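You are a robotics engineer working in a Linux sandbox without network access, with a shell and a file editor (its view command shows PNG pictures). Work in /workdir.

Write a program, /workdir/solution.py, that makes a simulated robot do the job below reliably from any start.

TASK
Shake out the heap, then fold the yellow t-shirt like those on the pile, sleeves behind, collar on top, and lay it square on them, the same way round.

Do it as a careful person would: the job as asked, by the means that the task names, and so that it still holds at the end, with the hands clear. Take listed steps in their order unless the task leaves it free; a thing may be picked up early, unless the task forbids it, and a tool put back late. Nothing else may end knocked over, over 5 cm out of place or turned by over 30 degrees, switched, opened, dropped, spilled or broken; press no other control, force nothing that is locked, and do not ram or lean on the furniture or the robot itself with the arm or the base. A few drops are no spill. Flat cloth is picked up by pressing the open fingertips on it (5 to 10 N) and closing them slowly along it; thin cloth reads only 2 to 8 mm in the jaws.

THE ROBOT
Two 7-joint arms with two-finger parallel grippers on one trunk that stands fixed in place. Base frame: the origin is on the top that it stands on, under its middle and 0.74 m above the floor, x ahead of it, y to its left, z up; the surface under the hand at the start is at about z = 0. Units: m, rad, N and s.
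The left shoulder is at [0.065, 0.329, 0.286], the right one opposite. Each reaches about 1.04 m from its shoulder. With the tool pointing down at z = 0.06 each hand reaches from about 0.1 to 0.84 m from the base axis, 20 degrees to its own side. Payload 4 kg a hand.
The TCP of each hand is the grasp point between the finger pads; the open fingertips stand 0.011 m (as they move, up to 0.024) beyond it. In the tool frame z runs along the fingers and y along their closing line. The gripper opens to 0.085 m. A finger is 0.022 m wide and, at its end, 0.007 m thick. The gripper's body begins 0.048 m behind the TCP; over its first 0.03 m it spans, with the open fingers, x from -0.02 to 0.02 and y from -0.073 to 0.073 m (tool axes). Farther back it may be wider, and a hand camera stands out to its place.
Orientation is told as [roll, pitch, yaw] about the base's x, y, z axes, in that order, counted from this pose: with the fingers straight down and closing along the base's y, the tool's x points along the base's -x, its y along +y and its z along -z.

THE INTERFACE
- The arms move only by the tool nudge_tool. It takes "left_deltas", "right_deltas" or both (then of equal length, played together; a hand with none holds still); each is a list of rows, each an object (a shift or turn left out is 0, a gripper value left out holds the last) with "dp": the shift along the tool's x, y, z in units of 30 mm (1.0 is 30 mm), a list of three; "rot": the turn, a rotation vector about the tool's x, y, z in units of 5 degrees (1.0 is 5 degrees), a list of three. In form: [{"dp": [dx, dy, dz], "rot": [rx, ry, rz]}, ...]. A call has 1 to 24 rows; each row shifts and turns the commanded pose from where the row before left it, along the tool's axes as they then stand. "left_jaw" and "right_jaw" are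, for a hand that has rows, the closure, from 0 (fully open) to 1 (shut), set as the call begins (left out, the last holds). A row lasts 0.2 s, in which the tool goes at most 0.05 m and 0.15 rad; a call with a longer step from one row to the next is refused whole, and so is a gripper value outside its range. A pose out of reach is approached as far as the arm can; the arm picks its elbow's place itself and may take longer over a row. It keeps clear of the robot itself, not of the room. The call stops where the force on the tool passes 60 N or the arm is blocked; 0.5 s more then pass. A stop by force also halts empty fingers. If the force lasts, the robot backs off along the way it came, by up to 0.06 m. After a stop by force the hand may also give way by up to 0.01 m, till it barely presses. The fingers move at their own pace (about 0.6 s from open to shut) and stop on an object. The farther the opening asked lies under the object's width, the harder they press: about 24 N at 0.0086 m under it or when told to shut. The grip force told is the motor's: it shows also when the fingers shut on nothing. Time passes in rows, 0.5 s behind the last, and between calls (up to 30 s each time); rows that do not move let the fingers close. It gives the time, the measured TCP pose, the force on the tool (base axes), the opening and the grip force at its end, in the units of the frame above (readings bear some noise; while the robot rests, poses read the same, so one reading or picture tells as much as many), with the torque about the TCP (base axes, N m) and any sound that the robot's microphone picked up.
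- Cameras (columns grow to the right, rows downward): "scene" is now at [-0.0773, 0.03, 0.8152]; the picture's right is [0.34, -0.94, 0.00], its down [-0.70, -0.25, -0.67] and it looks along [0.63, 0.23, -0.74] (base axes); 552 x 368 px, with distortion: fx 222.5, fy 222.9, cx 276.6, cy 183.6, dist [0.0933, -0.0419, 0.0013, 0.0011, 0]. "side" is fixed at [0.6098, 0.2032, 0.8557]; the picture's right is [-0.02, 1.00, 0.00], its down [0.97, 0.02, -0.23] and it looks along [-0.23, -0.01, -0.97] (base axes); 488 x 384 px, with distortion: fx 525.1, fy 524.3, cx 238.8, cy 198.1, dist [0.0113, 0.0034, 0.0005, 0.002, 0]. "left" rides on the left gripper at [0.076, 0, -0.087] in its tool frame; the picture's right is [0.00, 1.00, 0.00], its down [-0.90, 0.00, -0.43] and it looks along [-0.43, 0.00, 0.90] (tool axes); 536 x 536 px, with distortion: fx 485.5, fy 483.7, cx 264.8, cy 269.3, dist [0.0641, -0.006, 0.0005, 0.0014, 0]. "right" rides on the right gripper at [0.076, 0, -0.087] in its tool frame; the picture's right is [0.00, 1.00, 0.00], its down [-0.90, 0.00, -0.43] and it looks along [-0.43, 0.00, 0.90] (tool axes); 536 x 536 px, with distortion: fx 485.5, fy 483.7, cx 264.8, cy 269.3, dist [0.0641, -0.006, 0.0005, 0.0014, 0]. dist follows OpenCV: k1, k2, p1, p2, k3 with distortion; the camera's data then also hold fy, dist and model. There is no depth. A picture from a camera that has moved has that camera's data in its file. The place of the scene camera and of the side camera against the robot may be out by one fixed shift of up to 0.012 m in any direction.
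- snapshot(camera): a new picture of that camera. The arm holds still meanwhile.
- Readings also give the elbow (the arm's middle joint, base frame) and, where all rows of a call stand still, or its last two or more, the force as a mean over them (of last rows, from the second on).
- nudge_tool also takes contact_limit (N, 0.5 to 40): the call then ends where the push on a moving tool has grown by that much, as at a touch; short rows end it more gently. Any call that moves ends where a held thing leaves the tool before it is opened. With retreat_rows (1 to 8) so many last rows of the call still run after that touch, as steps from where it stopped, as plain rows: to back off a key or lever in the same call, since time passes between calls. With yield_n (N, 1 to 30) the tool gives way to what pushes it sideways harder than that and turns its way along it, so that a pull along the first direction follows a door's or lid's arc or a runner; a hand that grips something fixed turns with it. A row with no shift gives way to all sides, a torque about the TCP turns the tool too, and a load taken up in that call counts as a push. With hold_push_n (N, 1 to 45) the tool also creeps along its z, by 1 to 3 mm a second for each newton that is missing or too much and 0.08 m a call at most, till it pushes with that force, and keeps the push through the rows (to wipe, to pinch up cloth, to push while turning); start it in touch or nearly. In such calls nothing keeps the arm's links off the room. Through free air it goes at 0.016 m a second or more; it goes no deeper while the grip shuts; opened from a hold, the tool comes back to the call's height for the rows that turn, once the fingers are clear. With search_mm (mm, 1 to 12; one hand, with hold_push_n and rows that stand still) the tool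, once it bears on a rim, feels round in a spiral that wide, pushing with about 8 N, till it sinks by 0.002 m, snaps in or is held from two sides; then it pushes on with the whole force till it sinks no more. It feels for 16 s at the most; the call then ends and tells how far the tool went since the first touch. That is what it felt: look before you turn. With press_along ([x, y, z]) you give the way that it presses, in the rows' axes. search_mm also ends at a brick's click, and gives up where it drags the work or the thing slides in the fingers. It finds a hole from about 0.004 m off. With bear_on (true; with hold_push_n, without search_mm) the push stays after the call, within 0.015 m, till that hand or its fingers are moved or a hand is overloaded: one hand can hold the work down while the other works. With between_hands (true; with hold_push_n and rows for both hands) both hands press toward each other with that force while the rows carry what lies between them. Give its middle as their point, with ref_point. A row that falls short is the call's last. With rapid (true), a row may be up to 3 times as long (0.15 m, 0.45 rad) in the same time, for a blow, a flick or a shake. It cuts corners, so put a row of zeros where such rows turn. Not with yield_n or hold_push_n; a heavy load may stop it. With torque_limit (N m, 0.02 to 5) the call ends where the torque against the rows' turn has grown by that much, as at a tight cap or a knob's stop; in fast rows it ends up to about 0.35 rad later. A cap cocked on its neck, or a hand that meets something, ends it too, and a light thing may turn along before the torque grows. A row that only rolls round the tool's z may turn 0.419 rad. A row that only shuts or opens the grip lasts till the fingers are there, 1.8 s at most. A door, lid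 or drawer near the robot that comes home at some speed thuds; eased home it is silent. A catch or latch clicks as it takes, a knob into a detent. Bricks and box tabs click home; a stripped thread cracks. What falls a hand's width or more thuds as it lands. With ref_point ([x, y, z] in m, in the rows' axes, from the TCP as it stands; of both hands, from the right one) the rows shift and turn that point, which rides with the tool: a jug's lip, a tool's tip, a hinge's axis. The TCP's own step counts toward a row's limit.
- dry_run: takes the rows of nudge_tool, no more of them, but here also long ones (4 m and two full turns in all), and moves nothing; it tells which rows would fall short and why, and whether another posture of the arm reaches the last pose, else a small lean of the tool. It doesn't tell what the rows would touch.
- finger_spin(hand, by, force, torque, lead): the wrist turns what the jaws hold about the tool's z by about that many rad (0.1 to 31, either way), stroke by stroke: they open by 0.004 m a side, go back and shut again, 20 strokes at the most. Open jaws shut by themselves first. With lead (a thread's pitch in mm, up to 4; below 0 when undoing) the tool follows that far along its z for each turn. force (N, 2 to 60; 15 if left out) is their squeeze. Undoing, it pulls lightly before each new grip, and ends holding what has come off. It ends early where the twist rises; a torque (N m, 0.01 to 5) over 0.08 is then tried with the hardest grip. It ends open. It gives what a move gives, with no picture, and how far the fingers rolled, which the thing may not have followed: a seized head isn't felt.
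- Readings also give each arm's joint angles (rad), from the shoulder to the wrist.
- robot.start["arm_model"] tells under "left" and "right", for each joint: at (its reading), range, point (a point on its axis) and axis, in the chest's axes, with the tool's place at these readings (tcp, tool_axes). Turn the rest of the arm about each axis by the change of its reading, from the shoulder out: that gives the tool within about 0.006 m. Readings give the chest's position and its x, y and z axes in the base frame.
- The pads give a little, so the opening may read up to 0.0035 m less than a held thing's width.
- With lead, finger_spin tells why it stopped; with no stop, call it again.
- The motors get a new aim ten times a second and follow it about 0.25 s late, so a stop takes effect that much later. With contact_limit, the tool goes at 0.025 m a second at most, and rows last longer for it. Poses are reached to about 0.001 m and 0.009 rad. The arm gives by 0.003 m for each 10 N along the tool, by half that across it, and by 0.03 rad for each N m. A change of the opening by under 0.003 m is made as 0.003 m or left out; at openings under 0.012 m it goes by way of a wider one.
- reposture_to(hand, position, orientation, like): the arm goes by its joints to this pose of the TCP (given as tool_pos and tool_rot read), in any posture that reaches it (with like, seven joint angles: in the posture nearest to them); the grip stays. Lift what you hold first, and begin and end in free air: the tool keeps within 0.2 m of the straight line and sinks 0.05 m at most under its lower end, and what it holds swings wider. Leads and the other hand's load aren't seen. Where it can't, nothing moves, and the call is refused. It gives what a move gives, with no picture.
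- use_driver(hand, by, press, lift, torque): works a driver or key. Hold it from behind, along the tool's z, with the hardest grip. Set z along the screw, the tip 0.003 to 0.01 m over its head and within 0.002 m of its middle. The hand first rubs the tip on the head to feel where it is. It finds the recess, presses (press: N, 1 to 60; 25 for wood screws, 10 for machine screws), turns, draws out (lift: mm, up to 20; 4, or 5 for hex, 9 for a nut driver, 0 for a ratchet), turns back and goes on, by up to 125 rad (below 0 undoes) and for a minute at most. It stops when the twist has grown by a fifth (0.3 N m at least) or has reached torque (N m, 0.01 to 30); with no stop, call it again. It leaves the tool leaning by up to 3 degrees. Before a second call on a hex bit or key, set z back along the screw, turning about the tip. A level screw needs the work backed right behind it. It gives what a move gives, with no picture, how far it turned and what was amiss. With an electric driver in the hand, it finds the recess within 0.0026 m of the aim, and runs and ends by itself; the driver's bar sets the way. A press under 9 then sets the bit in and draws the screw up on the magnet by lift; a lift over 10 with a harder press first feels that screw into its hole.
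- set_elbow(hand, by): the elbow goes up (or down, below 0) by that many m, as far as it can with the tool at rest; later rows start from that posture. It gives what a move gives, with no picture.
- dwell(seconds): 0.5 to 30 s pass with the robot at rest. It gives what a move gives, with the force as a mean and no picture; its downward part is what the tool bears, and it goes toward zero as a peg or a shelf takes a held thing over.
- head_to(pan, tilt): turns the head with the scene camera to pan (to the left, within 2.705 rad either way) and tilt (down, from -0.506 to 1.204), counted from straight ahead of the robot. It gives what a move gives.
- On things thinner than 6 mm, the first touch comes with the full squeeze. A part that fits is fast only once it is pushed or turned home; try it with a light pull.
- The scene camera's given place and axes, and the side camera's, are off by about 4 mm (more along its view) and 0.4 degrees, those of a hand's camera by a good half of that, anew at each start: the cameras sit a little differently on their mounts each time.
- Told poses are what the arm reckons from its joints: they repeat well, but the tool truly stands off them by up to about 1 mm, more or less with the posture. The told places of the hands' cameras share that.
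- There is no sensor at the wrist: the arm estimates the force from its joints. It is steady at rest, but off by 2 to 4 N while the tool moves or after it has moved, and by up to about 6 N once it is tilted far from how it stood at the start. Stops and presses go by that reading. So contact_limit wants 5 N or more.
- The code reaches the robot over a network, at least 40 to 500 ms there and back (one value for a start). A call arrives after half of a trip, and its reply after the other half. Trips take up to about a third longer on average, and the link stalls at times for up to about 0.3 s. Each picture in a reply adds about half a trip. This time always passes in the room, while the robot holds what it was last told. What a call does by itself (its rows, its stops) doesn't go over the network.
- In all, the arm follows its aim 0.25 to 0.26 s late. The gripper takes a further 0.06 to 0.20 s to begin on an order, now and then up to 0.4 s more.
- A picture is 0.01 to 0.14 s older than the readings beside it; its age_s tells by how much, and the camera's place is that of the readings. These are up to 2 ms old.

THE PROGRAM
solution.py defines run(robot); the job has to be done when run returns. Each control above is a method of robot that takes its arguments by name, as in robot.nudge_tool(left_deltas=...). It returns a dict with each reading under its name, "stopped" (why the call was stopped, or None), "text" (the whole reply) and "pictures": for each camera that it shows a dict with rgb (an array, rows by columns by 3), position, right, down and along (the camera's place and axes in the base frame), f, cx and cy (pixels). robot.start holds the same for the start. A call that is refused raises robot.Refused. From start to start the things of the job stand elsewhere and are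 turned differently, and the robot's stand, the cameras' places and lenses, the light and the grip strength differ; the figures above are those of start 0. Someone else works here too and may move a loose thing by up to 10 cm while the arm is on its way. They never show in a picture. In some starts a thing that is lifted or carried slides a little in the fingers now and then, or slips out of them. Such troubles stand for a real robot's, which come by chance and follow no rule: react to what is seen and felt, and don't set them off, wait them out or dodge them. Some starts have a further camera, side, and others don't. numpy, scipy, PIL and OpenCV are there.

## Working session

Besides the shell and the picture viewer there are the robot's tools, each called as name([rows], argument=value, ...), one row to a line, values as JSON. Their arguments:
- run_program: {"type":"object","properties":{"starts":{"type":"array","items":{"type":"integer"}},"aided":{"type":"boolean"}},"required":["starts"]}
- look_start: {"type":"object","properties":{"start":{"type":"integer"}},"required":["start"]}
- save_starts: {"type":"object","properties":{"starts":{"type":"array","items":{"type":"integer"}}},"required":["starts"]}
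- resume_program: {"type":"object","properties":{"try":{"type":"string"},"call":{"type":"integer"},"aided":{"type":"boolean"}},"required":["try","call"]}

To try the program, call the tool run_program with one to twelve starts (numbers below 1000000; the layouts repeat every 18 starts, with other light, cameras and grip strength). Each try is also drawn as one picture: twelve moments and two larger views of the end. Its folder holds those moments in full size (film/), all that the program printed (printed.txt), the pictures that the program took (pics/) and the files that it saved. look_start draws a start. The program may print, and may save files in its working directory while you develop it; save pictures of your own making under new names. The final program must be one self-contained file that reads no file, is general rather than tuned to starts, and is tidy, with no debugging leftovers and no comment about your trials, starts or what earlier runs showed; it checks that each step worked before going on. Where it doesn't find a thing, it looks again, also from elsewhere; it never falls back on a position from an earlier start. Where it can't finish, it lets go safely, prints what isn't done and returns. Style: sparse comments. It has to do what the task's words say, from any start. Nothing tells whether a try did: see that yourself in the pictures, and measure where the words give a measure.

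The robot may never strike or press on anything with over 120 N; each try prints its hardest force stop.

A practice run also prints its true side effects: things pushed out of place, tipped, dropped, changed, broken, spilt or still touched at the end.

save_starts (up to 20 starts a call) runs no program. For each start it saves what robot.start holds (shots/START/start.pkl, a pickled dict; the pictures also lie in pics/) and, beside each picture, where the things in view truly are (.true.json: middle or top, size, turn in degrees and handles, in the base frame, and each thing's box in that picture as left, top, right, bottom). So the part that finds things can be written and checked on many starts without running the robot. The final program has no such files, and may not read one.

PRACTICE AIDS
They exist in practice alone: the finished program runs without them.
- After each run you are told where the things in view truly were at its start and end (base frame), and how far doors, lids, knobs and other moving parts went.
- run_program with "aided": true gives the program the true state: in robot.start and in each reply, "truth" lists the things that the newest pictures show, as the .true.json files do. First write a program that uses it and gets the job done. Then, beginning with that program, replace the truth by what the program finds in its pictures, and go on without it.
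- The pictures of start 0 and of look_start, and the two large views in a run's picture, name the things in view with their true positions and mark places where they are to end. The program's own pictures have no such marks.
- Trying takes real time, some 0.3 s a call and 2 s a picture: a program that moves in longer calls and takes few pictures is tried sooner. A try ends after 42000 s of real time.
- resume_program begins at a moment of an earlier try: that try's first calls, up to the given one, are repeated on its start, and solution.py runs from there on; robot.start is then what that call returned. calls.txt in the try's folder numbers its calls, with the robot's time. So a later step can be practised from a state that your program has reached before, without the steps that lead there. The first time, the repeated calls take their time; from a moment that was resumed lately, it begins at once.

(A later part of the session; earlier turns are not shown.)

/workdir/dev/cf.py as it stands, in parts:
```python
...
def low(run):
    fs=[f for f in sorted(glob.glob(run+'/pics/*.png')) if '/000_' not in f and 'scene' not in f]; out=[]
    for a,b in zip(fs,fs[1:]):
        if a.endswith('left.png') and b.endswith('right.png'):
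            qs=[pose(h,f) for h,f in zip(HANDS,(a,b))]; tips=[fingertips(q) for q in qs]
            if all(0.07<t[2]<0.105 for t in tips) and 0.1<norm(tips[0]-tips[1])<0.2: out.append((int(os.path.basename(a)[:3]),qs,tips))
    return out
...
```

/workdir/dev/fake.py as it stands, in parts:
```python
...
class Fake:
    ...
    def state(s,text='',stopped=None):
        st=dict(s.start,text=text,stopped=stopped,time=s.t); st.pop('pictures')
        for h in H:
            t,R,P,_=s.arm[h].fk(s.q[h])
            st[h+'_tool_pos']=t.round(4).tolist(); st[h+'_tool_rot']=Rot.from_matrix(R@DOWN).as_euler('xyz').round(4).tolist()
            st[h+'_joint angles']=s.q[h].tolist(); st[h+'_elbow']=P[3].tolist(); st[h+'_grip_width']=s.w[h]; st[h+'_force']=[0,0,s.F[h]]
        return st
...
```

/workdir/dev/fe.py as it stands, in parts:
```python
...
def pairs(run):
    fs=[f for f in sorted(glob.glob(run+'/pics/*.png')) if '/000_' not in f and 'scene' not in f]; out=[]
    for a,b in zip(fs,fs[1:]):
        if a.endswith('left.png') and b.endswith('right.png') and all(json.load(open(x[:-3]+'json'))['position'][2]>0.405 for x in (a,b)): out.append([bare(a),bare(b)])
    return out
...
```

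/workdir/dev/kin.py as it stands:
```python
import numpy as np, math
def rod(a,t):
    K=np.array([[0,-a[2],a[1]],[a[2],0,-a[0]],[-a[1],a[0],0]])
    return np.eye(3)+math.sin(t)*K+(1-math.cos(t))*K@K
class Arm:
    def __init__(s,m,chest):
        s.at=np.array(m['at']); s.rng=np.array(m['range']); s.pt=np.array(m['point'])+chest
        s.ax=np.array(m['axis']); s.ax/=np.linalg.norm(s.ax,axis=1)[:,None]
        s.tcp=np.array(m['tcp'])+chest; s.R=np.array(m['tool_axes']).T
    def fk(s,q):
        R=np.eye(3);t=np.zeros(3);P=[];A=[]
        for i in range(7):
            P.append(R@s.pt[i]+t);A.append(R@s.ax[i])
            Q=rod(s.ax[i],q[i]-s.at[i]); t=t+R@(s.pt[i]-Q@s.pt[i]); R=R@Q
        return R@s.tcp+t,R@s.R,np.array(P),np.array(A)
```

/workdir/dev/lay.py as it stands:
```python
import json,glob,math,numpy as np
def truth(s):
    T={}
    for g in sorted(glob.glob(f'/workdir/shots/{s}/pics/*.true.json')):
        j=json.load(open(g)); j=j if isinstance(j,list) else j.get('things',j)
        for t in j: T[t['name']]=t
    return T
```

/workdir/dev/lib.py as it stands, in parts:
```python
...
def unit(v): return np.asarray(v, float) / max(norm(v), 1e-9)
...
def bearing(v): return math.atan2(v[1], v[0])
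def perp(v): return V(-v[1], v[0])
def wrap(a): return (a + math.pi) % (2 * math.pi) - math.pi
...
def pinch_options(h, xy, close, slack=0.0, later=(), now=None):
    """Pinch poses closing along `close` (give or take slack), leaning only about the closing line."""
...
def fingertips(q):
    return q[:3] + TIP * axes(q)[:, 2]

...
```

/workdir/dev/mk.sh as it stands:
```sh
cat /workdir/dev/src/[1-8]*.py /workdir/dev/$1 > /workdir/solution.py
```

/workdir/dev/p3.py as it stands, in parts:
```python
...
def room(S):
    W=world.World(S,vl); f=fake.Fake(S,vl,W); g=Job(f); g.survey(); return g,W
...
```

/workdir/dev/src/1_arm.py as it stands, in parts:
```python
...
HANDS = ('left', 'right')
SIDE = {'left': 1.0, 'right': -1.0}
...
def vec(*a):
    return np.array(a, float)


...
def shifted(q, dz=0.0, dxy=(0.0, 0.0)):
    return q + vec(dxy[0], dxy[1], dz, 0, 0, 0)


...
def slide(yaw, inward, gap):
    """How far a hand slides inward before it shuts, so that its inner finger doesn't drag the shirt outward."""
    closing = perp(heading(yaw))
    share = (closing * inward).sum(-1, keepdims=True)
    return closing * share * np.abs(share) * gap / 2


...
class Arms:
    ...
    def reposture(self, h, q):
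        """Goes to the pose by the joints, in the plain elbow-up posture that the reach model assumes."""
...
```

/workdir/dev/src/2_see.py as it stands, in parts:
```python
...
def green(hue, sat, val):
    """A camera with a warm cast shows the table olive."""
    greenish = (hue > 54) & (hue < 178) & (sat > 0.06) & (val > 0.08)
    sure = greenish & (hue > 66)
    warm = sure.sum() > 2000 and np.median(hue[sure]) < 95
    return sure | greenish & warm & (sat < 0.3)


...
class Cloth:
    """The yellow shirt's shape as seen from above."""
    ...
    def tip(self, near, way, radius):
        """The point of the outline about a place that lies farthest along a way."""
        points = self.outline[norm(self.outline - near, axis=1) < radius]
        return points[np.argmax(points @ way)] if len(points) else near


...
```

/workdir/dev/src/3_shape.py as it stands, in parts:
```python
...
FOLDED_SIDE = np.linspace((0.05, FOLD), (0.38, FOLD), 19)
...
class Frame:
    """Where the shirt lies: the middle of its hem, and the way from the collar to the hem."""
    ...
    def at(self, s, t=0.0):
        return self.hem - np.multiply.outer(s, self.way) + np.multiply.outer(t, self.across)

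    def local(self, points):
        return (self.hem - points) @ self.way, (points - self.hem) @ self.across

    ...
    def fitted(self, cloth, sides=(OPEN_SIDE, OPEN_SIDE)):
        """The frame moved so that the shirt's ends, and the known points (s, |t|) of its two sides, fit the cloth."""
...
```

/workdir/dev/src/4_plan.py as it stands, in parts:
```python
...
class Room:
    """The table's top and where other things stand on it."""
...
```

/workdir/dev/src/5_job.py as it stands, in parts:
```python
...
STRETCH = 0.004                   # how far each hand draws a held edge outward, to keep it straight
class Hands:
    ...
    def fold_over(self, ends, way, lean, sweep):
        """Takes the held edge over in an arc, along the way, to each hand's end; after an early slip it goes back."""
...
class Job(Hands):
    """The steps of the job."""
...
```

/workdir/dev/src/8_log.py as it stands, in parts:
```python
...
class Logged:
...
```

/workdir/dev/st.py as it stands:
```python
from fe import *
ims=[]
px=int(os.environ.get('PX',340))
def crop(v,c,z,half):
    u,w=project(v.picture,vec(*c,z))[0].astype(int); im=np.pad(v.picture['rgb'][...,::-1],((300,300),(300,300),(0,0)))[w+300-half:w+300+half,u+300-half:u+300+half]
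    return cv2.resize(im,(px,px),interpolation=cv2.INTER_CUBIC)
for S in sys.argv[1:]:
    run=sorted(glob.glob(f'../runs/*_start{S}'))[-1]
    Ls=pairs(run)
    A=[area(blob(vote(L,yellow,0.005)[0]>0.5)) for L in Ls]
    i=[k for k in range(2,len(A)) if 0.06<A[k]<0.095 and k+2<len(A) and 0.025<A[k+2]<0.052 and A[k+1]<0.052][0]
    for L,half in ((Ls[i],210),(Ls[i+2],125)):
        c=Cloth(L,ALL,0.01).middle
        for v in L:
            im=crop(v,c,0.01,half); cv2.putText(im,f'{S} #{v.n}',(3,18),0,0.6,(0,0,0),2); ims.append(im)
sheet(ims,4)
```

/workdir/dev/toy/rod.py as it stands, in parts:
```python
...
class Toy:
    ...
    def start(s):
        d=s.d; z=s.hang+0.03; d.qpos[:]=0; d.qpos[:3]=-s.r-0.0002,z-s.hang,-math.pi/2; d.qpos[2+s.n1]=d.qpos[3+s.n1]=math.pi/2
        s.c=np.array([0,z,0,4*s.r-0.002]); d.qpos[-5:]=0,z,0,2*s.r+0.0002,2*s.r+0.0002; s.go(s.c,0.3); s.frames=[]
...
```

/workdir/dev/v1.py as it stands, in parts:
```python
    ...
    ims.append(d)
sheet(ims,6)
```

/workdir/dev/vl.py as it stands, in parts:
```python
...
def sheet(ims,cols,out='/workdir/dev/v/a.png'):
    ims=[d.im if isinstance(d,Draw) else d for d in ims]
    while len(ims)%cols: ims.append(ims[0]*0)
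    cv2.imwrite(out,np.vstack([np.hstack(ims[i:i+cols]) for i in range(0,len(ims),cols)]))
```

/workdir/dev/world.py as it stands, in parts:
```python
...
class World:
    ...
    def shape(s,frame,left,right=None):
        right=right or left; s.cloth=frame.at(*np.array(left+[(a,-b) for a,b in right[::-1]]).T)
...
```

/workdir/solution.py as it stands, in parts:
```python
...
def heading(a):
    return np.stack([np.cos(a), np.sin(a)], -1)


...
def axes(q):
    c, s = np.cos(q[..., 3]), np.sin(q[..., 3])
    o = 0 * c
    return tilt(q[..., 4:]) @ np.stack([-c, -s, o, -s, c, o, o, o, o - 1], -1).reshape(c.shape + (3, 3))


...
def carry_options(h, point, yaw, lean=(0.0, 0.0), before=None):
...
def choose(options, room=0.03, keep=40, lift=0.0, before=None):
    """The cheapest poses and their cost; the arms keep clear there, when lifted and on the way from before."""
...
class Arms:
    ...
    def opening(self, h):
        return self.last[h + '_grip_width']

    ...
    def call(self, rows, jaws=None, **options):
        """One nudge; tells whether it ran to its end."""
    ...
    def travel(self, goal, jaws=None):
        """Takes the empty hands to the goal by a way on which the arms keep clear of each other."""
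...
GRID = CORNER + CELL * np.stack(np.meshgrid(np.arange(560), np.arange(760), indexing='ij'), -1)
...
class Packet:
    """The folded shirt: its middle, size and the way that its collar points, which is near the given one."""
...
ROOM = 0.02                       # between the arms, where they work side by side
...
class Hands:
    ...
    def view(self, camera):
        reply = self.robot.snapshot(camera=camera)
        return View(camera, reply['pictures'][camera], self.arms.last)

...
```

View /workdir/dev/v/a.png

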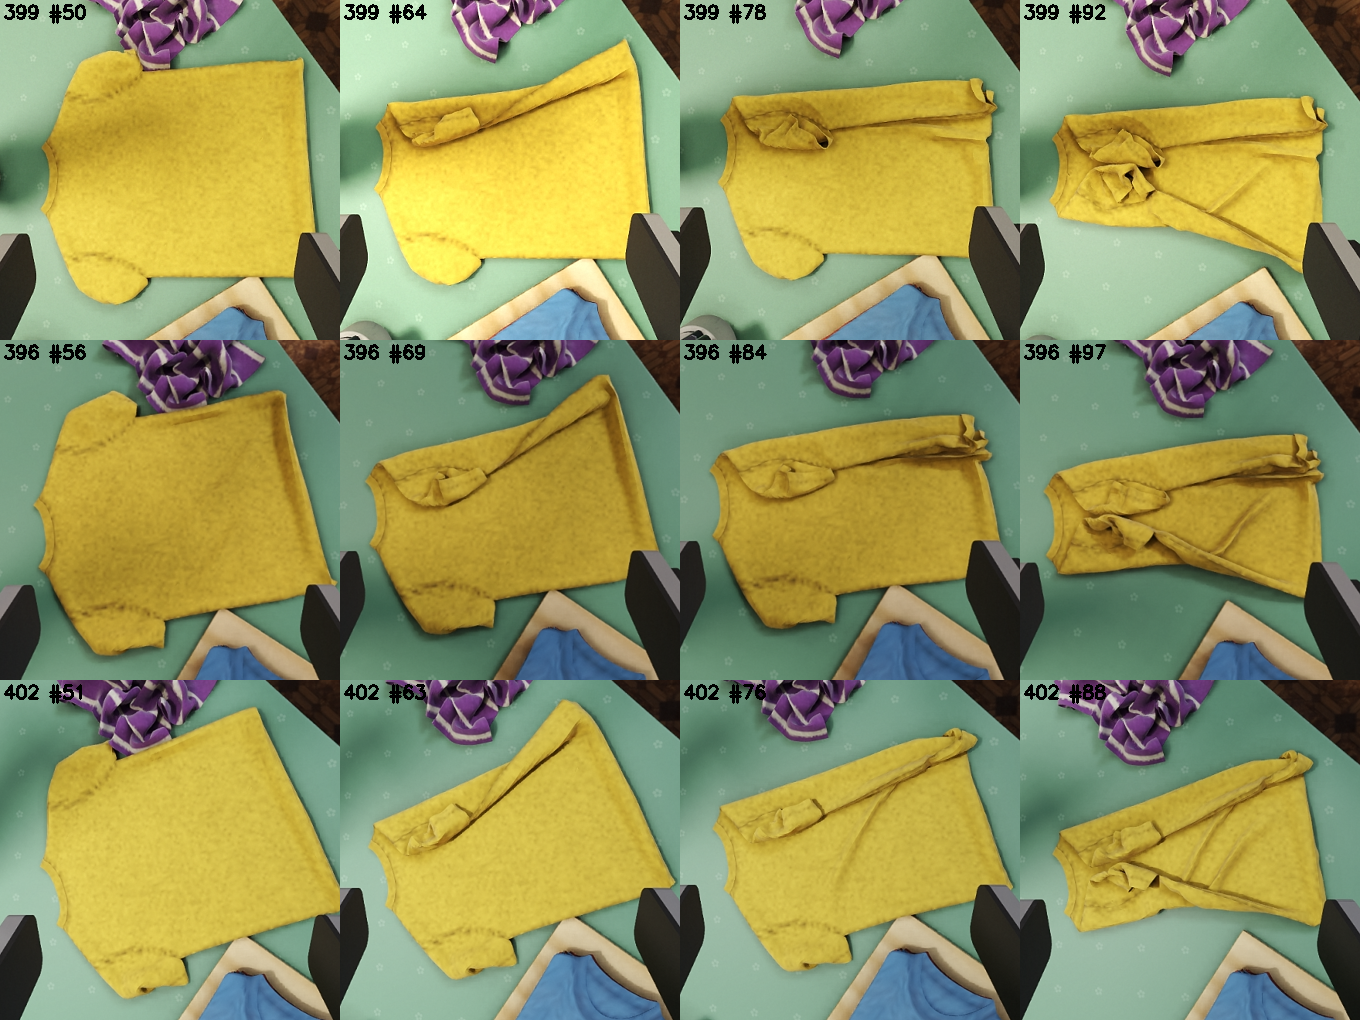

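```bash
cd /workdir/dev; sed -i 's/greenish = (hue > 54)/greenish = (hue > 45)/' src/2_see.py; PX=250 python3 - <<'E'
import sys
sys.argv=['x','398','403','404','407','408','412','413']
src=open('st.py').read().replace('for v in L:','for v in L[1:] if half>200 else L:').replace('sheet(ims,4)','sheet(ims,6)')
exec(src)
E
```

```text
(no output)
```

View /workdir/dev/v/a.png

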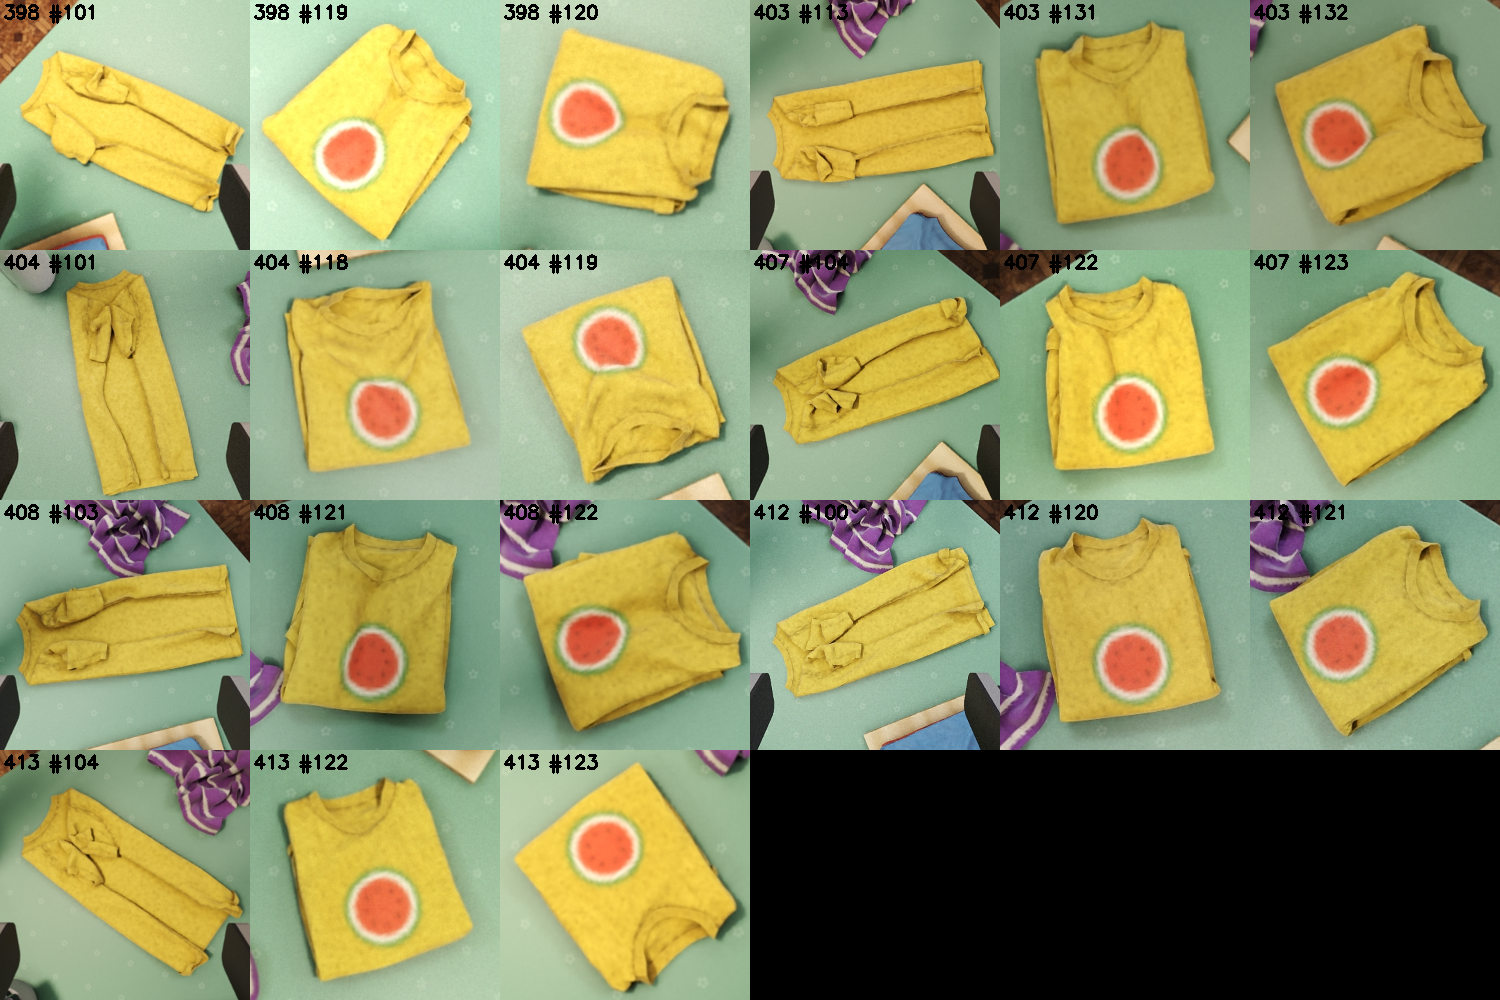

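```bash
cd /workdir/dev; sed -n 100,122p ../runs/030_start399/calls.txt | cut -c1-220; cat x7.py; diff old/src019/5_job.py src/5_job.py
```

```text
100 202.9 s snapshot
101 206.8 s nudge_tool
102 209.0 s set_elbow
103 209.1 s snapshot
104 209.4 s snapshot
105 210.9 s nudge_tool
106 212.5 s nudge_tool
107 215.3 s nudge_tool
108 217.9 s nudge_tool
109 218.0 s snapshot
110 218.3 s snapshot
111 222.2 s nudge_tool
112 222.3 s snapshot
113 222.6 s snapshot
114 225.8 s nudge_tool
115 227.5 s nudge_tool
116 228.3 s nudge_tool
117 231.6 s nudge_tool
118 233.0 s nudge_tool
119 234.4 s nudge_tool
120 236.0 s nudge_tool
121 237.6 s nudge_tool
122 238.8 s nudge_tool


def run(robot):
    robot=Logged(robot); job=Job(robot); arms=job.arms
    job.room=Room.__new__(Room); job.room.top=np.ones(GRID.shape[:2],bool); job.room.things=~job.room.top
    P=job.pile=Pile.__new__(Pile); x,y,a,P.top,P.length,P.width={394:(0.3594,-0.2368,-18.4,0.0567,0.214,0.183),380:(0.2938,-0.019,-113.8,0.0483,0.22,0.18),362:(0.2945,-0.0184,-112.7,0.0424,0.225,0.186)}[CASE]
    P.middle,P.way=vec(x,y),heading(math.radians(a)); P.mask=polygon(P.corners(0))
    job.yaws={h:arms.aim[h][3] for h in HANDS}; way=P.way; job.line=perp(way)
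    fold,span=job.held(); hang=np.mean([fingertips(arms.aim[h])[2] for h in HANDS])-P.top-0.035; level=P.top
    print('hang %.3f span %.3f'%(hang,span),'openings',[arms.opening(h) for h in HANDS],V)
    def snaps():
        for h in HANDS: job.view(h)
    stops = [(fold + way * k * hang * math.cos(a), level + z + k * hang * math.sin(a), V['lean']*math.cos(a))
             for a, k, z in ((1.54, 1, 0), (1.1, 0.93, 0.008), (0.7, 0.9, 0.008), (0.35, 0.91, 0.008)) if z + k * hang * math.sin(a) > V['z']]
    stops.append((fold + way * (hang + V['fwd']), level + V['z'], V['lean']))
    arms.move(job.route([(m, perp(way), span, z, -k * way) for m, z, k in stops]), 0.03)
    snaps()
    aims=dict(arms.aim)
    for gap,path in V['calls']:
        rows=[{h:shifted(aims[h],p[1],way*p[0]) for h in HANDS} for p in path]
        arms.call(rows,{h:gap for h in HANDS})
        snaps()
    job.yaws={}
    arms.move([{h:shifted(arms.aim[h],0.06) for h in HANDS}]); snaps()
    job.pat()
    job.cloth=None; job.see_cloth(P.middle,P.top+0.015); K=Packet(job.cloth,way)
    print('packet',K.middle.round(4),'%.1f size %.3f %.3f'%(math.degrees(bearing(K.way)),K.length,K.width),(K.beyond(P)*1000).round().astype(int).tolist(),K.fills(P))
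259c259
<     def lay_from_collar(self):
---
>     def lay_from_collar(self, collar, misses):
261d260
<         collar, self.collar = self.collar, None
266c265,266
<         self.lay_out({h: (edge, -collar.way, 0.5) for h, edge in zip(HANDS, edges)}, 0.022, FROM_COLLAR)
---
>         gap = 0.025 + 0.006 * misses
>         self.lay_out({h: (edge, -collar.way, 0.5) for h, edge in zip(HANDS, edges)}, gap, FROM_COLLAR)
287a288,290
>         def look():
>             self.see_cloth(z=self.level(self.cloth.middle) + 0.003)
> 
289c292
<         self.see_cloth(z=self.level(self.cloth.middle) + 0.003)
---
>         look()
305c308,309
<                     self.lay_from_collar()
---
>                     collar, self.collar = self.collar, None
>                     self.attempt(lambda misses: self.lay_from_collar(collar, misses), look)
313c317
<                 self.see_cloth(z=self.level(self.cloth.middle) + 0.003)
---
>                 look()
406,407c410,415
<     def lay_packet(self, fold, way, span, hang, level):
<         """Sets the packet's fold down and draws the collar end down along the way, till it lies taut."""
---
>     def lay_packet(self, fold, way, span, hang, level, skip=0):
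>         """Sets the packet's fold down and draws the collar end down along the way.
> 
>         The fingers point ahead and open a little above the place, so that the pinched edge springs out before it lands.
>         """
>         arms = self.arms
409,412c417,423
<                  for a, k, z in ((1.54, 1, 0), (1.1, 0.93, 0.008), (0.7, 0.9, 0.008), (0.35, 0.91, 0.008))]
<         stops.append((fold + way * (hang + 0.008), level + 0.013, 1))
<         self.arms.move(self.route([(middle, perp(way), span, z, -0.6 * k * way) for middle, z, k in stops]), 0.03)
<         self.let_go(way, 0.04)
---
>                  for a, k, z in ((1.54, 1, 0), (1.1, 0.93, 0.008), (0.7, 0.9, 0.008))[skip:]]
>         stops.append((fold + way * (hang - 0.013), level + 0.052, 1))
>         arms.move(self.route([(middle, perp(way), span, z, 0.65 * k * way) for middle, z, k in stops]), 0.03)
>         arms.call([{h: shifted(arms.aim[h], 0.001) for h in HANDS}], {h: FULL for h in HANDS})
>         self.yaws = {}
>         with contextlib.suppress(OutOfReach):
>             arms.move([{h: shifted(arms.aim[h], 0.04) for h in HANDS}])
420c431
<         gap = np.clip(inner - edges.min() + 0.003, 0.048, 0.074)
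---
>         gap = np.clip(inner - edges.min() + 0.003, 0.056 + 0.006 * misses, 0.074)
445d455
<         pinched = {h: shifted(arms.aim[h], 0.006) for h in HANDS}
451,452c461,462
<         rise = self.route([(fold + frame.way * ahead, self.line, span, z, UPRIGHT) for ahead, z in arc])
<         arms.move(rise, 0.035, holding=True)
---
>         rise = [(fold + frame.way * ahead, self.line, span, z, UPRIGHT) for ahead, z in arc]
>         arms.move(self.route(rise), 0.035, holding=True)
454,455c464
<             arms.move(rise[-2::-1] + [pinched], 0.03)
<             self.let_go(frame.way, 0.04)
---
>             self.lay_packet(fold, frame.way, span, hang, 0.0, skip=2)
```

```bash
cd /workdir/dev; cat > xr.py <<'E'
from cf import *
import types
def rel(run):
    Ls=pairs(run)
    for n,qs,tips in low(run):
        bef=[L for L in Ls if L[0].n<n][-1]; C=Cloth(bef,ALL)
        if not(0.06<C.area<0.09) or C.motif>0.001: continue
        mid=(tips[0]+tips[1])[:2]/2; way=unit(C.middle-mid); f=Frame(C.middle+way*0.21,way).fitted(C,(FOLDED_SIDE,FOLDED_SIDE))
        J=Job.__new__(Job); J.room=Room.__new__(Room); J.room.things=~ALL; got=[]
        aim={h:shifted(q,-0.08,slide(q[3],f.way,0.043)) for h,q in zip(HANDS,qs)}
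        def move(st,*a,**k): got.append(st); J.arms.aim=dict(st[-1])
        J.arms=types.SimpleNamespace(aim=aim,move=move); J.yaws={h:aim[h][3] for h in HANDS}
        ends={h:vec(*f.at(0.0245,f.local(J.tip(h))[1]+SIDE[h]*STRETCH),0.015) for h in HANDS}
        J.fold_over(ends,f.way,0.1,(0.04,0.004))
        d=lambda q:'(off %+3.0f fwd %+3.0f side %+3.0f z %.0f)'%(math.degrees(wrap(2*(q[3]-bearing(perp(f.way))))/2),math.degrees(q[4:]@f.way),math.degrees(q[4:]@f.across),fingertips(q)[2]*1e3)
        print(run[-3:],'n',n,'way %.0f hem'%math.degrees(bearing(f.way)),f.hem.round(3),'pinch',*[d(aim[h]) for h in HANDS],'| end',*[d(got[0][-1][h]) for h in HANDS],'| swept z',*['%.0f'%(fingertips(got[1][-2][h])[2]*1e3) for h in HANDS])
for run in sorted(glob.glob('../runs/03*_start*')): rel(run)
E
python3 xr.py
```

```text
387 n 104 way -28 hem [ 0.582 -0.005] pinch (off -17 fwd  +1 side -16 z 7) (off  -6 fwd  +6 side  -0 z 4) | end (off +17 fwd  -1 side -15 z 18) (off  +6 fwd  -6 side  +0 z 16) | swept z 26 23
396 n 112 way -23 hem [0.641 0.204] pinch (off  -0 fwd  +7 side -10 z 5) (off  +0 fwd  +6 side  +5 z 5) | end (off  +0 fwd  -6 side -10 z 18) (off  -0 fwd  +1 side  +8 z 17) | swept z 25 23
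398 n 104 way -71 hem [ 0.661 -0.044] pinch (off  -0 fwd  +7 side  -0 z 4) (off +17 fwd  +1 side +17 z 10) | end (off  +0 fwd +10 side  +2 z 17) (off -17 fwd  -1 side +15 z 18) | swept z 25 26
399 n 108 way -29 hem [0.548 0.054] pinch (off -17 fwd  -1 side -22 z 7) (off  -6 fwd  +6 side  -1 z 5) | end (off +17 fwd  +0 side -20 z 19) (off  +6 fwd  -6 side  +0 z 16) | swept z 27 23
402 n 102 way -27 hem [ 0.663 -0.027] pinch (off  -6 fwd  +6 side  -6 z 4) (off  +0 fwd  +6 side  +5 z 6) | end (off  +6 fwd  -2 side -11 z 17) (off  -0 fwd  -6 side  +5 z 17) | swept z 24 24
403 n 115 way -29 hem [ 0.564 -0.045] pinch (off -17 fwd  -0 side -22 z 7) (off  +0 fwd  +6 side  -0 z 5) | end (off +17 fwd  +0 side -20 z 19) (off  -0 fwd  -6 side  -0 z 16) | swept z 27 23
404 n 104 way -69 hem [ 0.367 -0.07 ] pinch (off -17 fwd  +0 side -22 z 8) (off -11 fwd  +3 side -16 z 8) | end (off +17 fwd  -2 side -26 z 21) (off +11 fwd  -3 side -15 z 18) | swept z 29 26
407 n 107 way -28 hem [ 0.657 -0.064] pinch (off  -6 fwd  +6 side  -6 z 4) (off  +6 fwd  +6 side  +6 z 5) | end (off  +6 fwd  -2 side -11 z 17) (off  -6 fwd  -5 side  +5 z 17) | swept z 24 24
408 n 105 way -27 hem [0.646 0.116] pinch (off -11 fwd  +5 side  -6 z 4) (off  -0 fwd  +7 side  +5 z 4) | end (off +11 fwd  -5 side  -5 z 16) (off  +0 fwd  -6 side  +5 z 17) | swept z 24 24
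412 n 104 way -22 hem [ 0.633 -0.021] pinch (off -17 fwd  +1 side -17 z 7) (off  -0 fwd  +7 side  +0 z 5) | end (off +17 fwd  -1 side -15 z 18) (off  +0 fwd  -6 side  +0 z 16) | swept z 26 23
413 n 106 way -65 hem [ 0.423 -0.085] pinch (off  -0 fwd  +7 side  -5 z 4) (off +17 fwd  +0 side +11 z 6) | end (off  +0 fwd  -6 side  -5 z 17) (off -17 fwd  -3 side +10 z 17) | swept z 24 25
```

```bash
cd /workdir/dev; sed -n 82,99p ../runs/030_start399/calls.txt | tr '\n' ';'; echo; ls ../runs/030_start399/pics | grep png | sed -n 30,50p | tr '\n' ' '; sed -i 's/f.hem.round(3)/f.hem.round(4),"%.2f"%math.degrees(bearing(f.way))/' xr.py; python3 xr.py | grep -E '^(399|387|404)' | cut -c1-60; cat rs.py; cat load.txt | tail -3
```

```text
82 168.6 s nudge_tool;83 170.7 s reposture_to;84 170.8 s snapshot;85 171.0 s snapshot;86 174.1 s nudge_tool;87 174.3 s snapshot;88 174.5 s snapshot;89 176.1 s nudge_tool;90 177.7 s nudge_tool;91 183.9 s nudge_tool;92 188.2 s nudge_tool;93 191.0 s nudge_tool;94 194.2 s nudge_tool;95 197.7 s reposture_to;96 197.8 s snapshot;97 198.0 s snapshot;98 202.6 s nudge_tool;99 202.7 s snapshot;
108_left.png 109_right.png 119_left.png 120_right.png 123_left.png 124_right.png 127_left.png 128_right.png 134_left.png 135_right.png 137_left.png 138_right.png 152_left.png 153_right.png 155_left.png 156_right.png 157_scene.png 160_left.png 161_right.png 167_left.png 168_right.png 387 n 104 way -28 hem [ 0.5818 -0.0048] -27.85 pinch (off -1
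399 n 108 way -29 hem [0.5484 0.0541] -28.58 pinch (off -17 
404 n 104 way -69 hem [ 0.3671 -0.0698] -69.01 pinch (off -1
# sheet of a resumed try: left pictures on top, right below
import glob,sys,cv2,numpy as np
rows=[]
for run in sys.argv[1:]:
    d=glob.glob(f'/workdir/runs/{run}*')[0]
    for h in ('left','right'):
        fs=[f for f in sorted(glob.glob(d+f'/pics/*_{h}.png')) if '/000_' not in f]
        fs=fs[-int(__import__('os').environ.get('N',7)):]
        ims=[]
        for f in fs:
            im=cv2.imread(f); im=cv2.resize(im[60:500,48:488] if f!=fs[-1] else im[90:430,98:438],(270,270),interpolation=cv2.INTER_AREA); cv2.putText(im,f.split('/')[-1][:5],(2,14),0,0.5,(0,0,255),1); ims.append(im)
        rows.append(np.hstack(ims))
W=max(r.shape[1] for r in rows); cv2.imwrite('/workdir/dev/v/a.png',np.vstack([np.pad(r,((0,0),(0,W-r.shape[1]),(0,0))) for r in rows]))
   truth {'centre': [0.39, 0.076, 0.298]
      r [0.2576, -0.1075, 0.0329] e[0, 0
   truth {'centre': [0.405, 0.095, 0.262
```

```bash
cd /workdir/dev; cat > x8.py <<'E'


def run(robot):
    robot=Logged(robot); job=Job(robot); arms=job.arms
    job.room=Room.__new__(Room); job.room.top=np.ones(GRID.shape[:2],bool); job.room.things=~job.room.top
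    x,y,a={399:(0.5484,0.0541,-28.58),387:(0.5818,-0.0048,-27.85),404:(0.3671,-0.0698,-69.01)}[CASE]
    frame=Frame(vec(x,y),heading(math.radians(a))); way=frame.way
    for h in HANDS: arms.aim[h][:3]+=0.0021*axes(arms.aim[h])[:,2]
    job.yaws={h:arms.aim[h][3] for h in HANDS}
    print('openings',[arms.opening(h) for h in HANDS],[np.round(frame.local(job.tip(h)),3) for h in HANDS],V)
    def snaps():
        for h in HANDS: job.view(h)
    def look():
        views=job.look(frame.at(0.1)); K=Packet(Cloth(views,job.room.top,0.015),way); s=frame.local(K.middle)[0]
        print('size %.3f %.3f collar at %.3f fold %.3f'%(K.length,K.width,s-K.length/2,s+K.length/2))
    def release(away,sweep):
        snaps(); aims=dict(arms.aim)
        for gap,path in V['calls']:
            dips={h:0.002+gap/2*abs(axes(q)[2,1]) for h,q in aims.items()}
            arms.call([{h:shifted(aims[h],dips[h]*(p[2] if len(p)>2 else 1)+p[1],way*p[0]) for h in HANDS} for p in path],{h:gap for h in HANDS})
            snaps()
        job.yaws={}
    job.let_go=release
    ends={h:vec(*frame.at(V.get('s',0.0245),frame.local(job.tip(h))[1]+SIDE[h]*STRETCH),V.get('z',0.015)) for h in HANDS}
    job.fold_over(ends,way,V.get('lean',0.1),None)
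    yaws={h:arms.aim[h][3] for h in HANDS}
    look()
    if 'stroke' in V:
        stages=[]
        for s,z in V['stroke']:
            stages.append(choose({h:carry_options(h,vec(*frame.at(s,SIDE[h]*0.066),z),yaws[h]) for h in HANDS},ROOM)[0])
        arms.travel(stages[0],{h:0.012 for h in HANDS}); arms.move(stages[1:-1],0.02); snaps(); arms.move(stages[-1:])
        look()
E
cat > var8.sh <<'E'
sh /workdir/dev/mk.sh x8.py; printf 'CASE=%s\nV=%s\n' "$1" "$2" >> /workdir/solution.py; python3 -m py_compile /workdir/solution.py
E
cp -r src old/src031a
sh var8.sh 399 "dict(calls=[(0.03,[(0,0,.4),(0,0,.8),(0.002,0),(0.02,0.002),(0.04,0.004),(0.045,0.032),(0.05,0.059)])],stroke=[(0.07,0.08),(0.06,0.032),(0.025,0.016),(-0.025,0.014),(-0.035,0.07)])"
cat fake.py | head -60; for s in 403 404 408; do awk '{printf "%s %.1f; ", $1, $2-p; p=$2}' ../runs/030_start$s/calls.txt | cut -c600-1100; echo; done
```

```text
# joint-level stand-in for catching programming errors before a real try
import pickle,json,numpy as np,math,os,sys
from scipy.spatial.transform import Rotation as Rot
from kin import Arm
import lay
DOWN=np.diag([-1.,1,-1]); H=('left','right')
class Refused(Exception): pass
class Fake:
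    Refused=Refused
    def __init__(s,S,mod,world=None):
        s.start=pickle.load(open(f'/workdir/shots/{S%18}/start.pkl','rb')); s.m=mod
        s.start['truth']=list(lay.truth(S%18).values())
        s.arm={h:Arm(s.start['arm_model'][h],np.array(s.start['chest position'])) for h in H}
        s.q={h:np.array(s.start[h+'_joint angles']) for h in H}; s.w={h:0.085 for h in H}; s.F={h:0 for h in H}
        s.aim={h:s.arm[h].fk(s.q[h])[:2] for h in H}; s.t=0; s.world=world
    def ik(s,h,q,p,R,like=None,n=25):
        a=s.arm[h]; q=q.copy()
        for i in range(n):
            t,S,P,A=a.fk(q); e=np.r_[p-t,Rot.from_matrix(R@S.T).as_rotvec()*0.3]
            if np.abs(e).max()<2e-4 and (like is None or i>n-10): break
            J=np.r_[np.cross(A,t-P).T,A.T*0.3]
            free=np.ones(7)
            for _ in range(2):
                Jf=J*free; G=Jf.T@np.linalg.inv(Jf@Jf.T+1e-4*np.eye(6)); d=G@e
                if like is not None and i<n-15: d+=(np.eye(7)-G@Jf)@(like-q)*0.5*free
                d*=min(1,0.25/np.abs(d).max())
                hit=(q+d<a.rng[:,0])|(q+d>a.rng[:,1])
                if not hit.any(): break
                free[hit]=0
            q=np.clip(q+d,a.rng[:,0],a.rng[:,1])
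        t,S,_,_=a.fk(q)
        return q,np.linalg.norm(p-t),Rot.from_matrix(R@S.T).magnitude()
    def state(s,text='',stopped=None):
        st=dict(s.start,text=text,stopped=stopped,time=s.t); st.pop('pictures')
        for h in H:
            t,R,P,_=s.arm[h].fk(s.q[h])
            st[h+'_tool_pos']=t.round(4).tolist(); st[h+'_tool_rot']=Rot.from_matrix(R@DOWN).as_euler('xyz').round(4).tolist()
            st[h+'_joint angles']=s.q[h].tolist(); st[h+'_elbow']=P[3].tolist(); st[h+'_grip_width']=s.w[h]; st[h+'_force']=[0,0,s.F[h]]
        return st
    def tip(s,h):
        t,R,_,_=s.arm[h].fk(s.q[h]); return t+0.0237*R[:,2]
    def nudge_tool(s,**kw):
        m=s.m; text=''; lim=3 if kw.get('rapid') else 1
        hands=[h for h in H if kw.get(h+'_deltas')]; n=len(kw[hands[0]+'_deltas']); assert 1<=n<=24 and all(len(kw[h+'_deltas'])==n for h in hands)
        for h in hands:
            s.F[h]=7 if 'hold_push_n' in kw else 0
            if h+'_jaw' in kw:
                assert 0<=kw[h+'_jaw']<=1; w=0.085*(1-kw[h+'_jaw'])
                if s.world: w=s.world.jaw(s,h,w)
                s.w[h]=w
        worst=1
        for i in range(n):
            short=False
            for h in hands:
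                r=kw[h+'_deltas'][i]; p,R=s.aim[h]
                d=np.array(r.get('dp',[0,0,0]))*.03;w=np.radians(np.array(r.get('rot',[0,0,0]))*5)
                assert np.linalg.norm(d)<=.05*lim and np.linalg.norm(w)<=.15*lim,(d,w)
                s.aim[h]=p+R@d,R@Rot.from_rotvec(w).as_matrix()
                s.q[h],ep,er=s.ik(h,s.q[h],*s.aim[h])
                if ep>0.006 or er>0.05: short=True; text+=f'\nWARN {h} hand out of reach row {i+1} {ep:.3f} {er:.2f}'
77 0.4; 78 2.8; 79 1.9; 80 2.2; 81 2.2; 82 2.3; 83 2.4; 84 2.3; 85 0.4; 86 0.7; 87 3.7; 88 0.5; 89 0.7; 90 2.2; 91 2.0; 92 6.5; 93 5.5; 94 3.1; 95 4.3; 96 3.6; 97 0.4; 98 0.7; 99 3.8; 100 3.6; 101 0.4; 102 0.6; 103 3.7; 104 2.3; 105 0.5; 106 0.7; 107 2.8; 108 1.9; 109 3.2; 110 2.4; 111 0.5; 112 0.7; 113 4.6; 114 0.4; 115 0.7; 116 3.7; 117 1.8; 118 1.4; 119 2.7; 120 1.8; 121 1.5; 122 2.0; 123 1.7; 124 1.6; 125 3.7; 126 0.6; 127 0.6; 128 3.1; 

77 3.1; 78 2.9; 79 0.2; 80 0.4; 81 6.0; 82 0.3; 83 0.4; 84 1.7; 85 1.8; 86 6.3; 87 4.5; 88 2.9; 89 5.1; 90 2.6; 91 0.2; 92 0.4; 93 5.0; 94 0.3; 95 0.4; 96 4.2; 97 2.4; 98 1.0; 99 0.3; 100 0.4; 101 1.7; 102 1.8; 103 6.4; 104 2.5; 105 0.2; 106 0.4; 107 5.1; 108 0.3; 109 0.4; 110 4.2; 111 1.4; 112 1.2; 113 2.3; 114 1.6; 115 1.3; 116 1.8; 117 1.5; 118 1.5; 119 3.6; 120 7.5; 121 0.2; 122 0.4; 123 3.5; 

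77 1.7; 78 2.0; 79 3.0; 80 1.5; 81 0.0; 82 0.1; 83 3.2; 84 0.1; 85 0.2; 86 1.4; 87 1.6; 88 2.3; 89 4.3; 90 1.9; 91 3.3; 92 3.6; 93 1.9; 94 0.1; 95 0.1; 96 3.7; 97 0.0; 98 0.1; 99 3.2; 100 1.5; 101 0.1; 102 0.1; 103 1.5; 104 2.1; 105 6.1; 106 1.8; 107 0.1; 108 0.1; 109 4.6; 110 0.1; 111 0.1; 112 3.1; 113 2.0; 114 0.8; 115 2.8; 116 1.4; 117 1.3; 118 1.6; 119 1.4; 120 1.1; 121 3.1; 122 4.3; 123 3.5; 124 0.1; 125 0.1; 126 2.3; 
```

```bash
cd /workdir/dev; cat t1.py; sed -n 60,100p fake.py
```

```text
import sys,os,time; sys.path.insert(0,'/workdir'); sys.path.insert(0,'/workdir/dev')
import importlib, fake, world
for S in map(int,sys.argv[1:]):
    d=f'/tmp/f_start{S}'; os.makedirs(d,exist_ok=True); os.chdir(d); t0=time.time()
    import solution as m; importlib.reload(m)
    W=world.World(S,m); world.hook(m,W); f=fake.Fake(S,m,W)
    m.run(f); print(S,'layout',S%18,'sim %.0f s, cpu %.0f s'%(f.t,time.time()-t0),'unwinds',os.popen('grep -c look/unwind log.txt; grep -c pinch/unwind log.txt; grep -c raise_elbows log.txt; grep -c -E "DONE|AGAIN" log.txt').read().split(),('\n'+os.popen('grep -E "WARN|REFUSED|TROUBLE|missed" log.txt | grep -v forced | cut -c1-150').read()).rstrip())
                if ep>0.006 or er>0.05: short=True; text+=f'\nWARN {h} hand out of reach row {i+1} {ep:.3f} {er:.2f}'
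                if s.tip(h)[2]<-0.004 and s.w[h]<0.06: text+=f'\nWARN {h} under the table'
            st=s.state(); q=[m.to_pose(h,np.array(st[h+'_tool_pos']),s.arm[h].fk(s.q[h])[1],s.q[h][6]) for h in H]
            worst=min(worst,m.clearance(*q))
            if s.world: s.world.step(s)
            s.t+=0.2
            if short:
                for h in hands: s.aim[h]=s.arm[h].fk(s.q[h])[:2]
                break
        if worst<0.012: text+=f'\nWARN clearance {worst:.3f}'
        s.t+=0.7
        return s.state(text)
    def reposture_to(s,hand,position,orientation,like):
        R=Rot.from_euler('xyz',orientation).as_matrix()@DOWN; like=np.array(like)
        q,ep,er=s.ik(hand,like,np.array(position),R,like,60)
        if ep>0.003: raise Refused('no')
        s.q[hand]=q; s.aim[hand]=(np.array(position),R); s.t+=2; return s.state()
    def snapshot(s,camera):
        p=dict(s.start['pictures'][camera])
        if camera in H:
            t,R,_,_=s.arm[camera].fk(s.q[camera])
            p.update(position=t+R@[0.076,0,-0.087],right=R[:,1],down=R@[-0.903,0,-0.43],along=R@[-0.43,0,0.903])
        if s.world: p['rgb']=s.world.render(p)
        return dict(s.state(),pictures={camera:p})
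    def set_elbow(s,hand,by):
        like=s.q[hand].copy(); like[2]=0; q,ep,er=s.ik(hand,s.q[hand],*s.aim[hand],like,60)
        if ep<0.003: s.q[hand]=q
        s.t+=2; return s.state()
    def head_to(s,pan,tilt): return s.state()
    def dwell(s,seconds): return s.state()
```

```bash
cd /workdir/dev; mkdir -p /tmp/g_start399; cd /tmp/g_start399; python3 - <<'E'
import sys; sys.path.insert(0,'/workdir'); sys.path.insert(0,'/workdir/dev')
import fake, world, solution as m, numpy as np, math, pickle
W=world.World(399,m); f=fake.Fake(399,m,W)
j=m.Job(f); fr=m.Frame(m.vec(0.5484,0.0541),m.heading(math.radians(-28.58)))
o={h:m.pinch_options(h,fr.at(0.381,m.SIDE[h]*0.068),fr.way,0.3,(),0.11,0.043) for h in m.HANDS}
q=m.choose(o,m.ROOM,lift=0.08)[0]
for h in m.HANDS: j.arms.reposture(h,q[h])
f.start=dict(f.state(),pictures=f.start['pictures'])
m.run(f)
print(open('log.txt').read()[-1500:]); print([l for l in open('log.txt') if 'WARN' in l])
E
```

```text
openings [0.085, 0.085] [array([0.4  , 0.073]), array([ 0.402, -0.066])] {'calls': [(0.03, [(0, 0, 0.4), (0, 0, 0.8), (0.002, 0), (0.02, 0.002), (0.04, 0.004), (0.045, 0.032), (0.05, 0.059)])], 'stroke': [(0.07, 0.08), (0.06, 0.032), (0.025, 0.016), (-0.025, 0.014), (-0.035, 0.07)]}
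size 0.218 0.177 collar at -0.020 fold 0.197
size 0.218 0.176 collar at -0.020 fold 0.197
34, 18, 23] F[0, 0, 0] w0.085 q[0.66, 0.16, -0.06, 1.28, -0.1, 1.19, 0.1]
8 [14.7|0] repos look/look/unwind/reposture 0 
      l [0.5033, 0.2108, 0.4681] [119, 5, -32] F[0, 0, 0] w0.085 q[-0.18, 0.26, -0.09, 1.2, -0.55, 1.63, 1.11]
      r [0.4391, 0.0389, 0.4693] [-134, 18, 23] F[0, 0, 0] w0.085 q[0.66, 0.16, -0.06, 1.28, -0.1, 1.19, 0.1]
9 snap left
10 snap right
11 [17.0|0] nudge travel 8 
      l [0.5185, 0.1485, 0.1049] [259, 0, -7] F[0, 0, 0] w0.011999999999999997 q[0.52, 0.65, 0.34, 1.69, -0.43, 0.85, -1.33]
      r [0.4525, 0.0268, 0.1055] [-113, 7, 7] F[0, 0, 0] w0.011999999999999997 q[0.68, 0.64, -0.08, 1.69, 0.06, 0.65, 0.39]
12 [19.3|0] nudge  8 
      l [0.602, 0.103, 0.039] [259, 0, -7] F[0, 0, 0] w0.011999999999999997 q[0.51, 0.92, 0.32, 1.36, -0.47, 0.91, -1.38]
      r [0.5359, -0.0187, 0.0395] [-113, 7, 7] F[0, 0, 0] w0.011999999999999997 q[0.49, 0.82, -0.11, 1.58, 0.08, 0.58, 0.55]
13 snap left
14 snap right
15 [20.4|0] nudge  2 
      l [0.6107, 0.0982, 0.095] [259, 0, -7] F[0, 0, 0] w0.011999999999999997 q[0.52, 0.86, 0.35, 1.28, -0.44, 1.04, -1.43]
      r [0.5447, -0.0235, 0.0955] [-113, 7, 7] F[0, 0, 0] w0.011999999999999997 q[0.46, 0.73, -0.13, 1.53, 0.07, 0.72, 0.57]
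16 [22.7|0] nudge look/look/travel 8 
      l [0.5034, 0.2109, 0.4681] [119, 5, -32] F[0, 0, 0] w0.085 q[-0.26, 0.27, -0.22, 1.2, -0.51, 1.61, 1.08]
      r [0.4393, 0.0387, 0.4672] [-134, 18, 23] F[0, 0, 0] w0.085 q[0.59, 0.17, -0.15, 1.29, -0.08, 1.19, 0.09]
17 snap left
18 snap right

[]
```

resume_program(try="030_start399", call=91)

```text
start 399: the program ran to its end; ended at 212 s after 19 calls; force stops 0; side effects: none; picture: runs/031_start399/film.png
truly, at the start (base frame, m): yellow t-shirt middle [0.502, 0.165, 0.032], its own corners (two of the hem, then the upper outer ends) [[0.423, 0.171, 0.001], [0.496, 0.169, 0.001], [0.538, 0.06, 0.001], [0.459, 0.249, 0.001]], the middle of its top edge [0.582, 0.13, 0.005], 20% lying open; folded blue t-shirt middle [0.254, -0.148, 0.041], turned -88.0 degrees; folded red t-shirt middle [0.257, -0.152, 0.02], turned -90.0 degrees; washing board middle [0.254, -0.15, 0.005], turned -89.0 degrees; purple towel middle [0.498, 0.423, 0.016], its own corners [[0.43, 0.297, 0.001], [0.593, 0.319, 0.012], [0.553, 0.526, 0.001], [0.409, 0.528, 0.001]], 29% lying open
truly, at the end (base frame, m): yellow t-shirt middle [0.517, 0.072, 0.014], its own corners (two of the hem, then the upper outer ends) [[0.608, 0.074, 0.013], [0.561, 0.002, 0.013], [0.51, 0.027, 0.016], [0.573, 0.14, 0.012]], the middle of its top edge [0.604, 0.005, 0.002], 27% lying open
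openings [0.0065, 0.0068] [array([0.379, 0.07 ]), array([ 0.381, -0.062])] {'calls': [(0.03, [(0, 0, 0.4), (0, 0, 0.8), (0.002, 0), (0.02, 0.002), (0.04, 0.004), (0.045, 0.032), (0.05, 0.059)])], 'stroke': [(0.07, 0.08), (0.06, 0.032), (0.025, 0.016), (-0.025, 0.014), (-0.035, 0.07)]}
size 0.221 0.188 collar at -0.023 fold 0.198
size 0.219 0.190 collar at -0.082 fold 0.138
```

```bash
cd /workdir/dev; N=6 python3 rs.py 031; cat ../runs/031_start399/log.txt | cut -c1-130 | head -30
```

```text
1 [188.1|97] nudge fold_over 18
      l [0.5664, 0.1396, 0.0409] [259, -9, -18] F[-0.8, 0.4, 1.8] w0.0065 q[0.18, 0.91, 0.01, 1.41, -0.41, 0.97, -1.29]
      r [0.496, 0.0052, 0.0383] [-113, -5, 3] F[-0.6, 0.4, 5.2] w0.0048 q[0.61, 0.89, 0.02, 1.4, -0.13, 0.91, 0.65]
2 snap left
3 snap right
4 [191.2|159] nudge fold_over/release 7
      l [0.6099, 0.1161, 0.1028] [259, -9, -18] F[1.1, 0.5, -1.0] w0.0304 q[0.22, 0.91, 0.04, 1.15, -0.39, 1.2, -1.4]
      r [0.539, -0.0192, 0.0977] [-113, -5, 3] F[0.4, 0.7, 0.2] w0.0296 q[0.55, 0.84, 0.05, 1.26, -0.14, 1.1, 0.71]
5 snap left
6 snap right
7 [195.2|165] nudge look/look/travel 8
      l [0.504, 0.2112, 0.4672] [119, 5, -32] F[1.2, 0.0, 0.3] w0.0852 q[-0.84, 0.6, -1.49, 1.18, 0.16, 1.51, 0.57]
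      r [0.4397, 0.0386, 0.4636] [-134, 17, 23] F[0.1, -1.0, -0.1] w0.0852 q[0.76, 0.17, 0.07, 1.3, -0.13, 1.19, 0.13]
8 [198.8|168] repos look/look/unwind/reposture 0
      l [0.5039, 0.2108, 0.4674] [119, 5, -33] F[0.0, -0.3, -1.1] w0.0852 q[-0.38, 0.28, -0.4, 1.19, -0.46, 1.59, 1.04]
      r [0.4397, 0.0385, 0.4637] [-134, 17, 23] F[0.1, -0.6, -0.2] w0.0852 q[0.76, 0.17, 0.07, 1.3, -0.13, 1.19, 0.13]
9 snap left
10 snap right
11 [202.7|173] nudge travel 8
      l [0.5189, 0.1496, 0.1052] [259, 0, -7] F[0.4, 0.6, 0.4] w0.0116 q[1.02, 1.03, 1.36, 1.71, -1.15, 1.38, -0.79]
      r [0.4522, 0.0278, 0.1067] [-113, 7, 7] F[0.1, 0.0, 0.6] w0.0116 q[0.74, 0.63, 0.02, 1.69, -0.04, 0.65, 0.47]
12 [204.9|192] nudge  8
      l [0.6019, 0.1055, 0.0394] [259, 0, -7] F[-0.9, 0.6, 1.3] w0.0116 q[0.88, 1.22, 1.24, 1.38, -1.26, 1.38, -0.97]
      r [0.5355, -0.0181, 0.0402] [-113, 7, 7] F[-1.9, 0.9, 0.3] w0.0116 q[0.53, 0.81, -0.04, 1.59, -0.03, 0.58, 0.63]
13 snap left
14 snap right
15 [206.5|211] nudge  2
      l [0.6105, 0.1003, 0.0958] [259, 0, -7] F[0.9, 1.0, 0.4] w0.0116 q[0.87, 1.14, 1.27, 1.3, -1.18, 1.46, -1.04]
      r [0.5445, -0.0225, 0.0961] [-113, 7, 7] F[-0.3, 0.3, -1.1] w0.0116 q[0.53, 0.73, -0.02, 1.53, -0.05, 0.72, 0.66]
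16 [210.0|214] nudge look/look/travel 8
```

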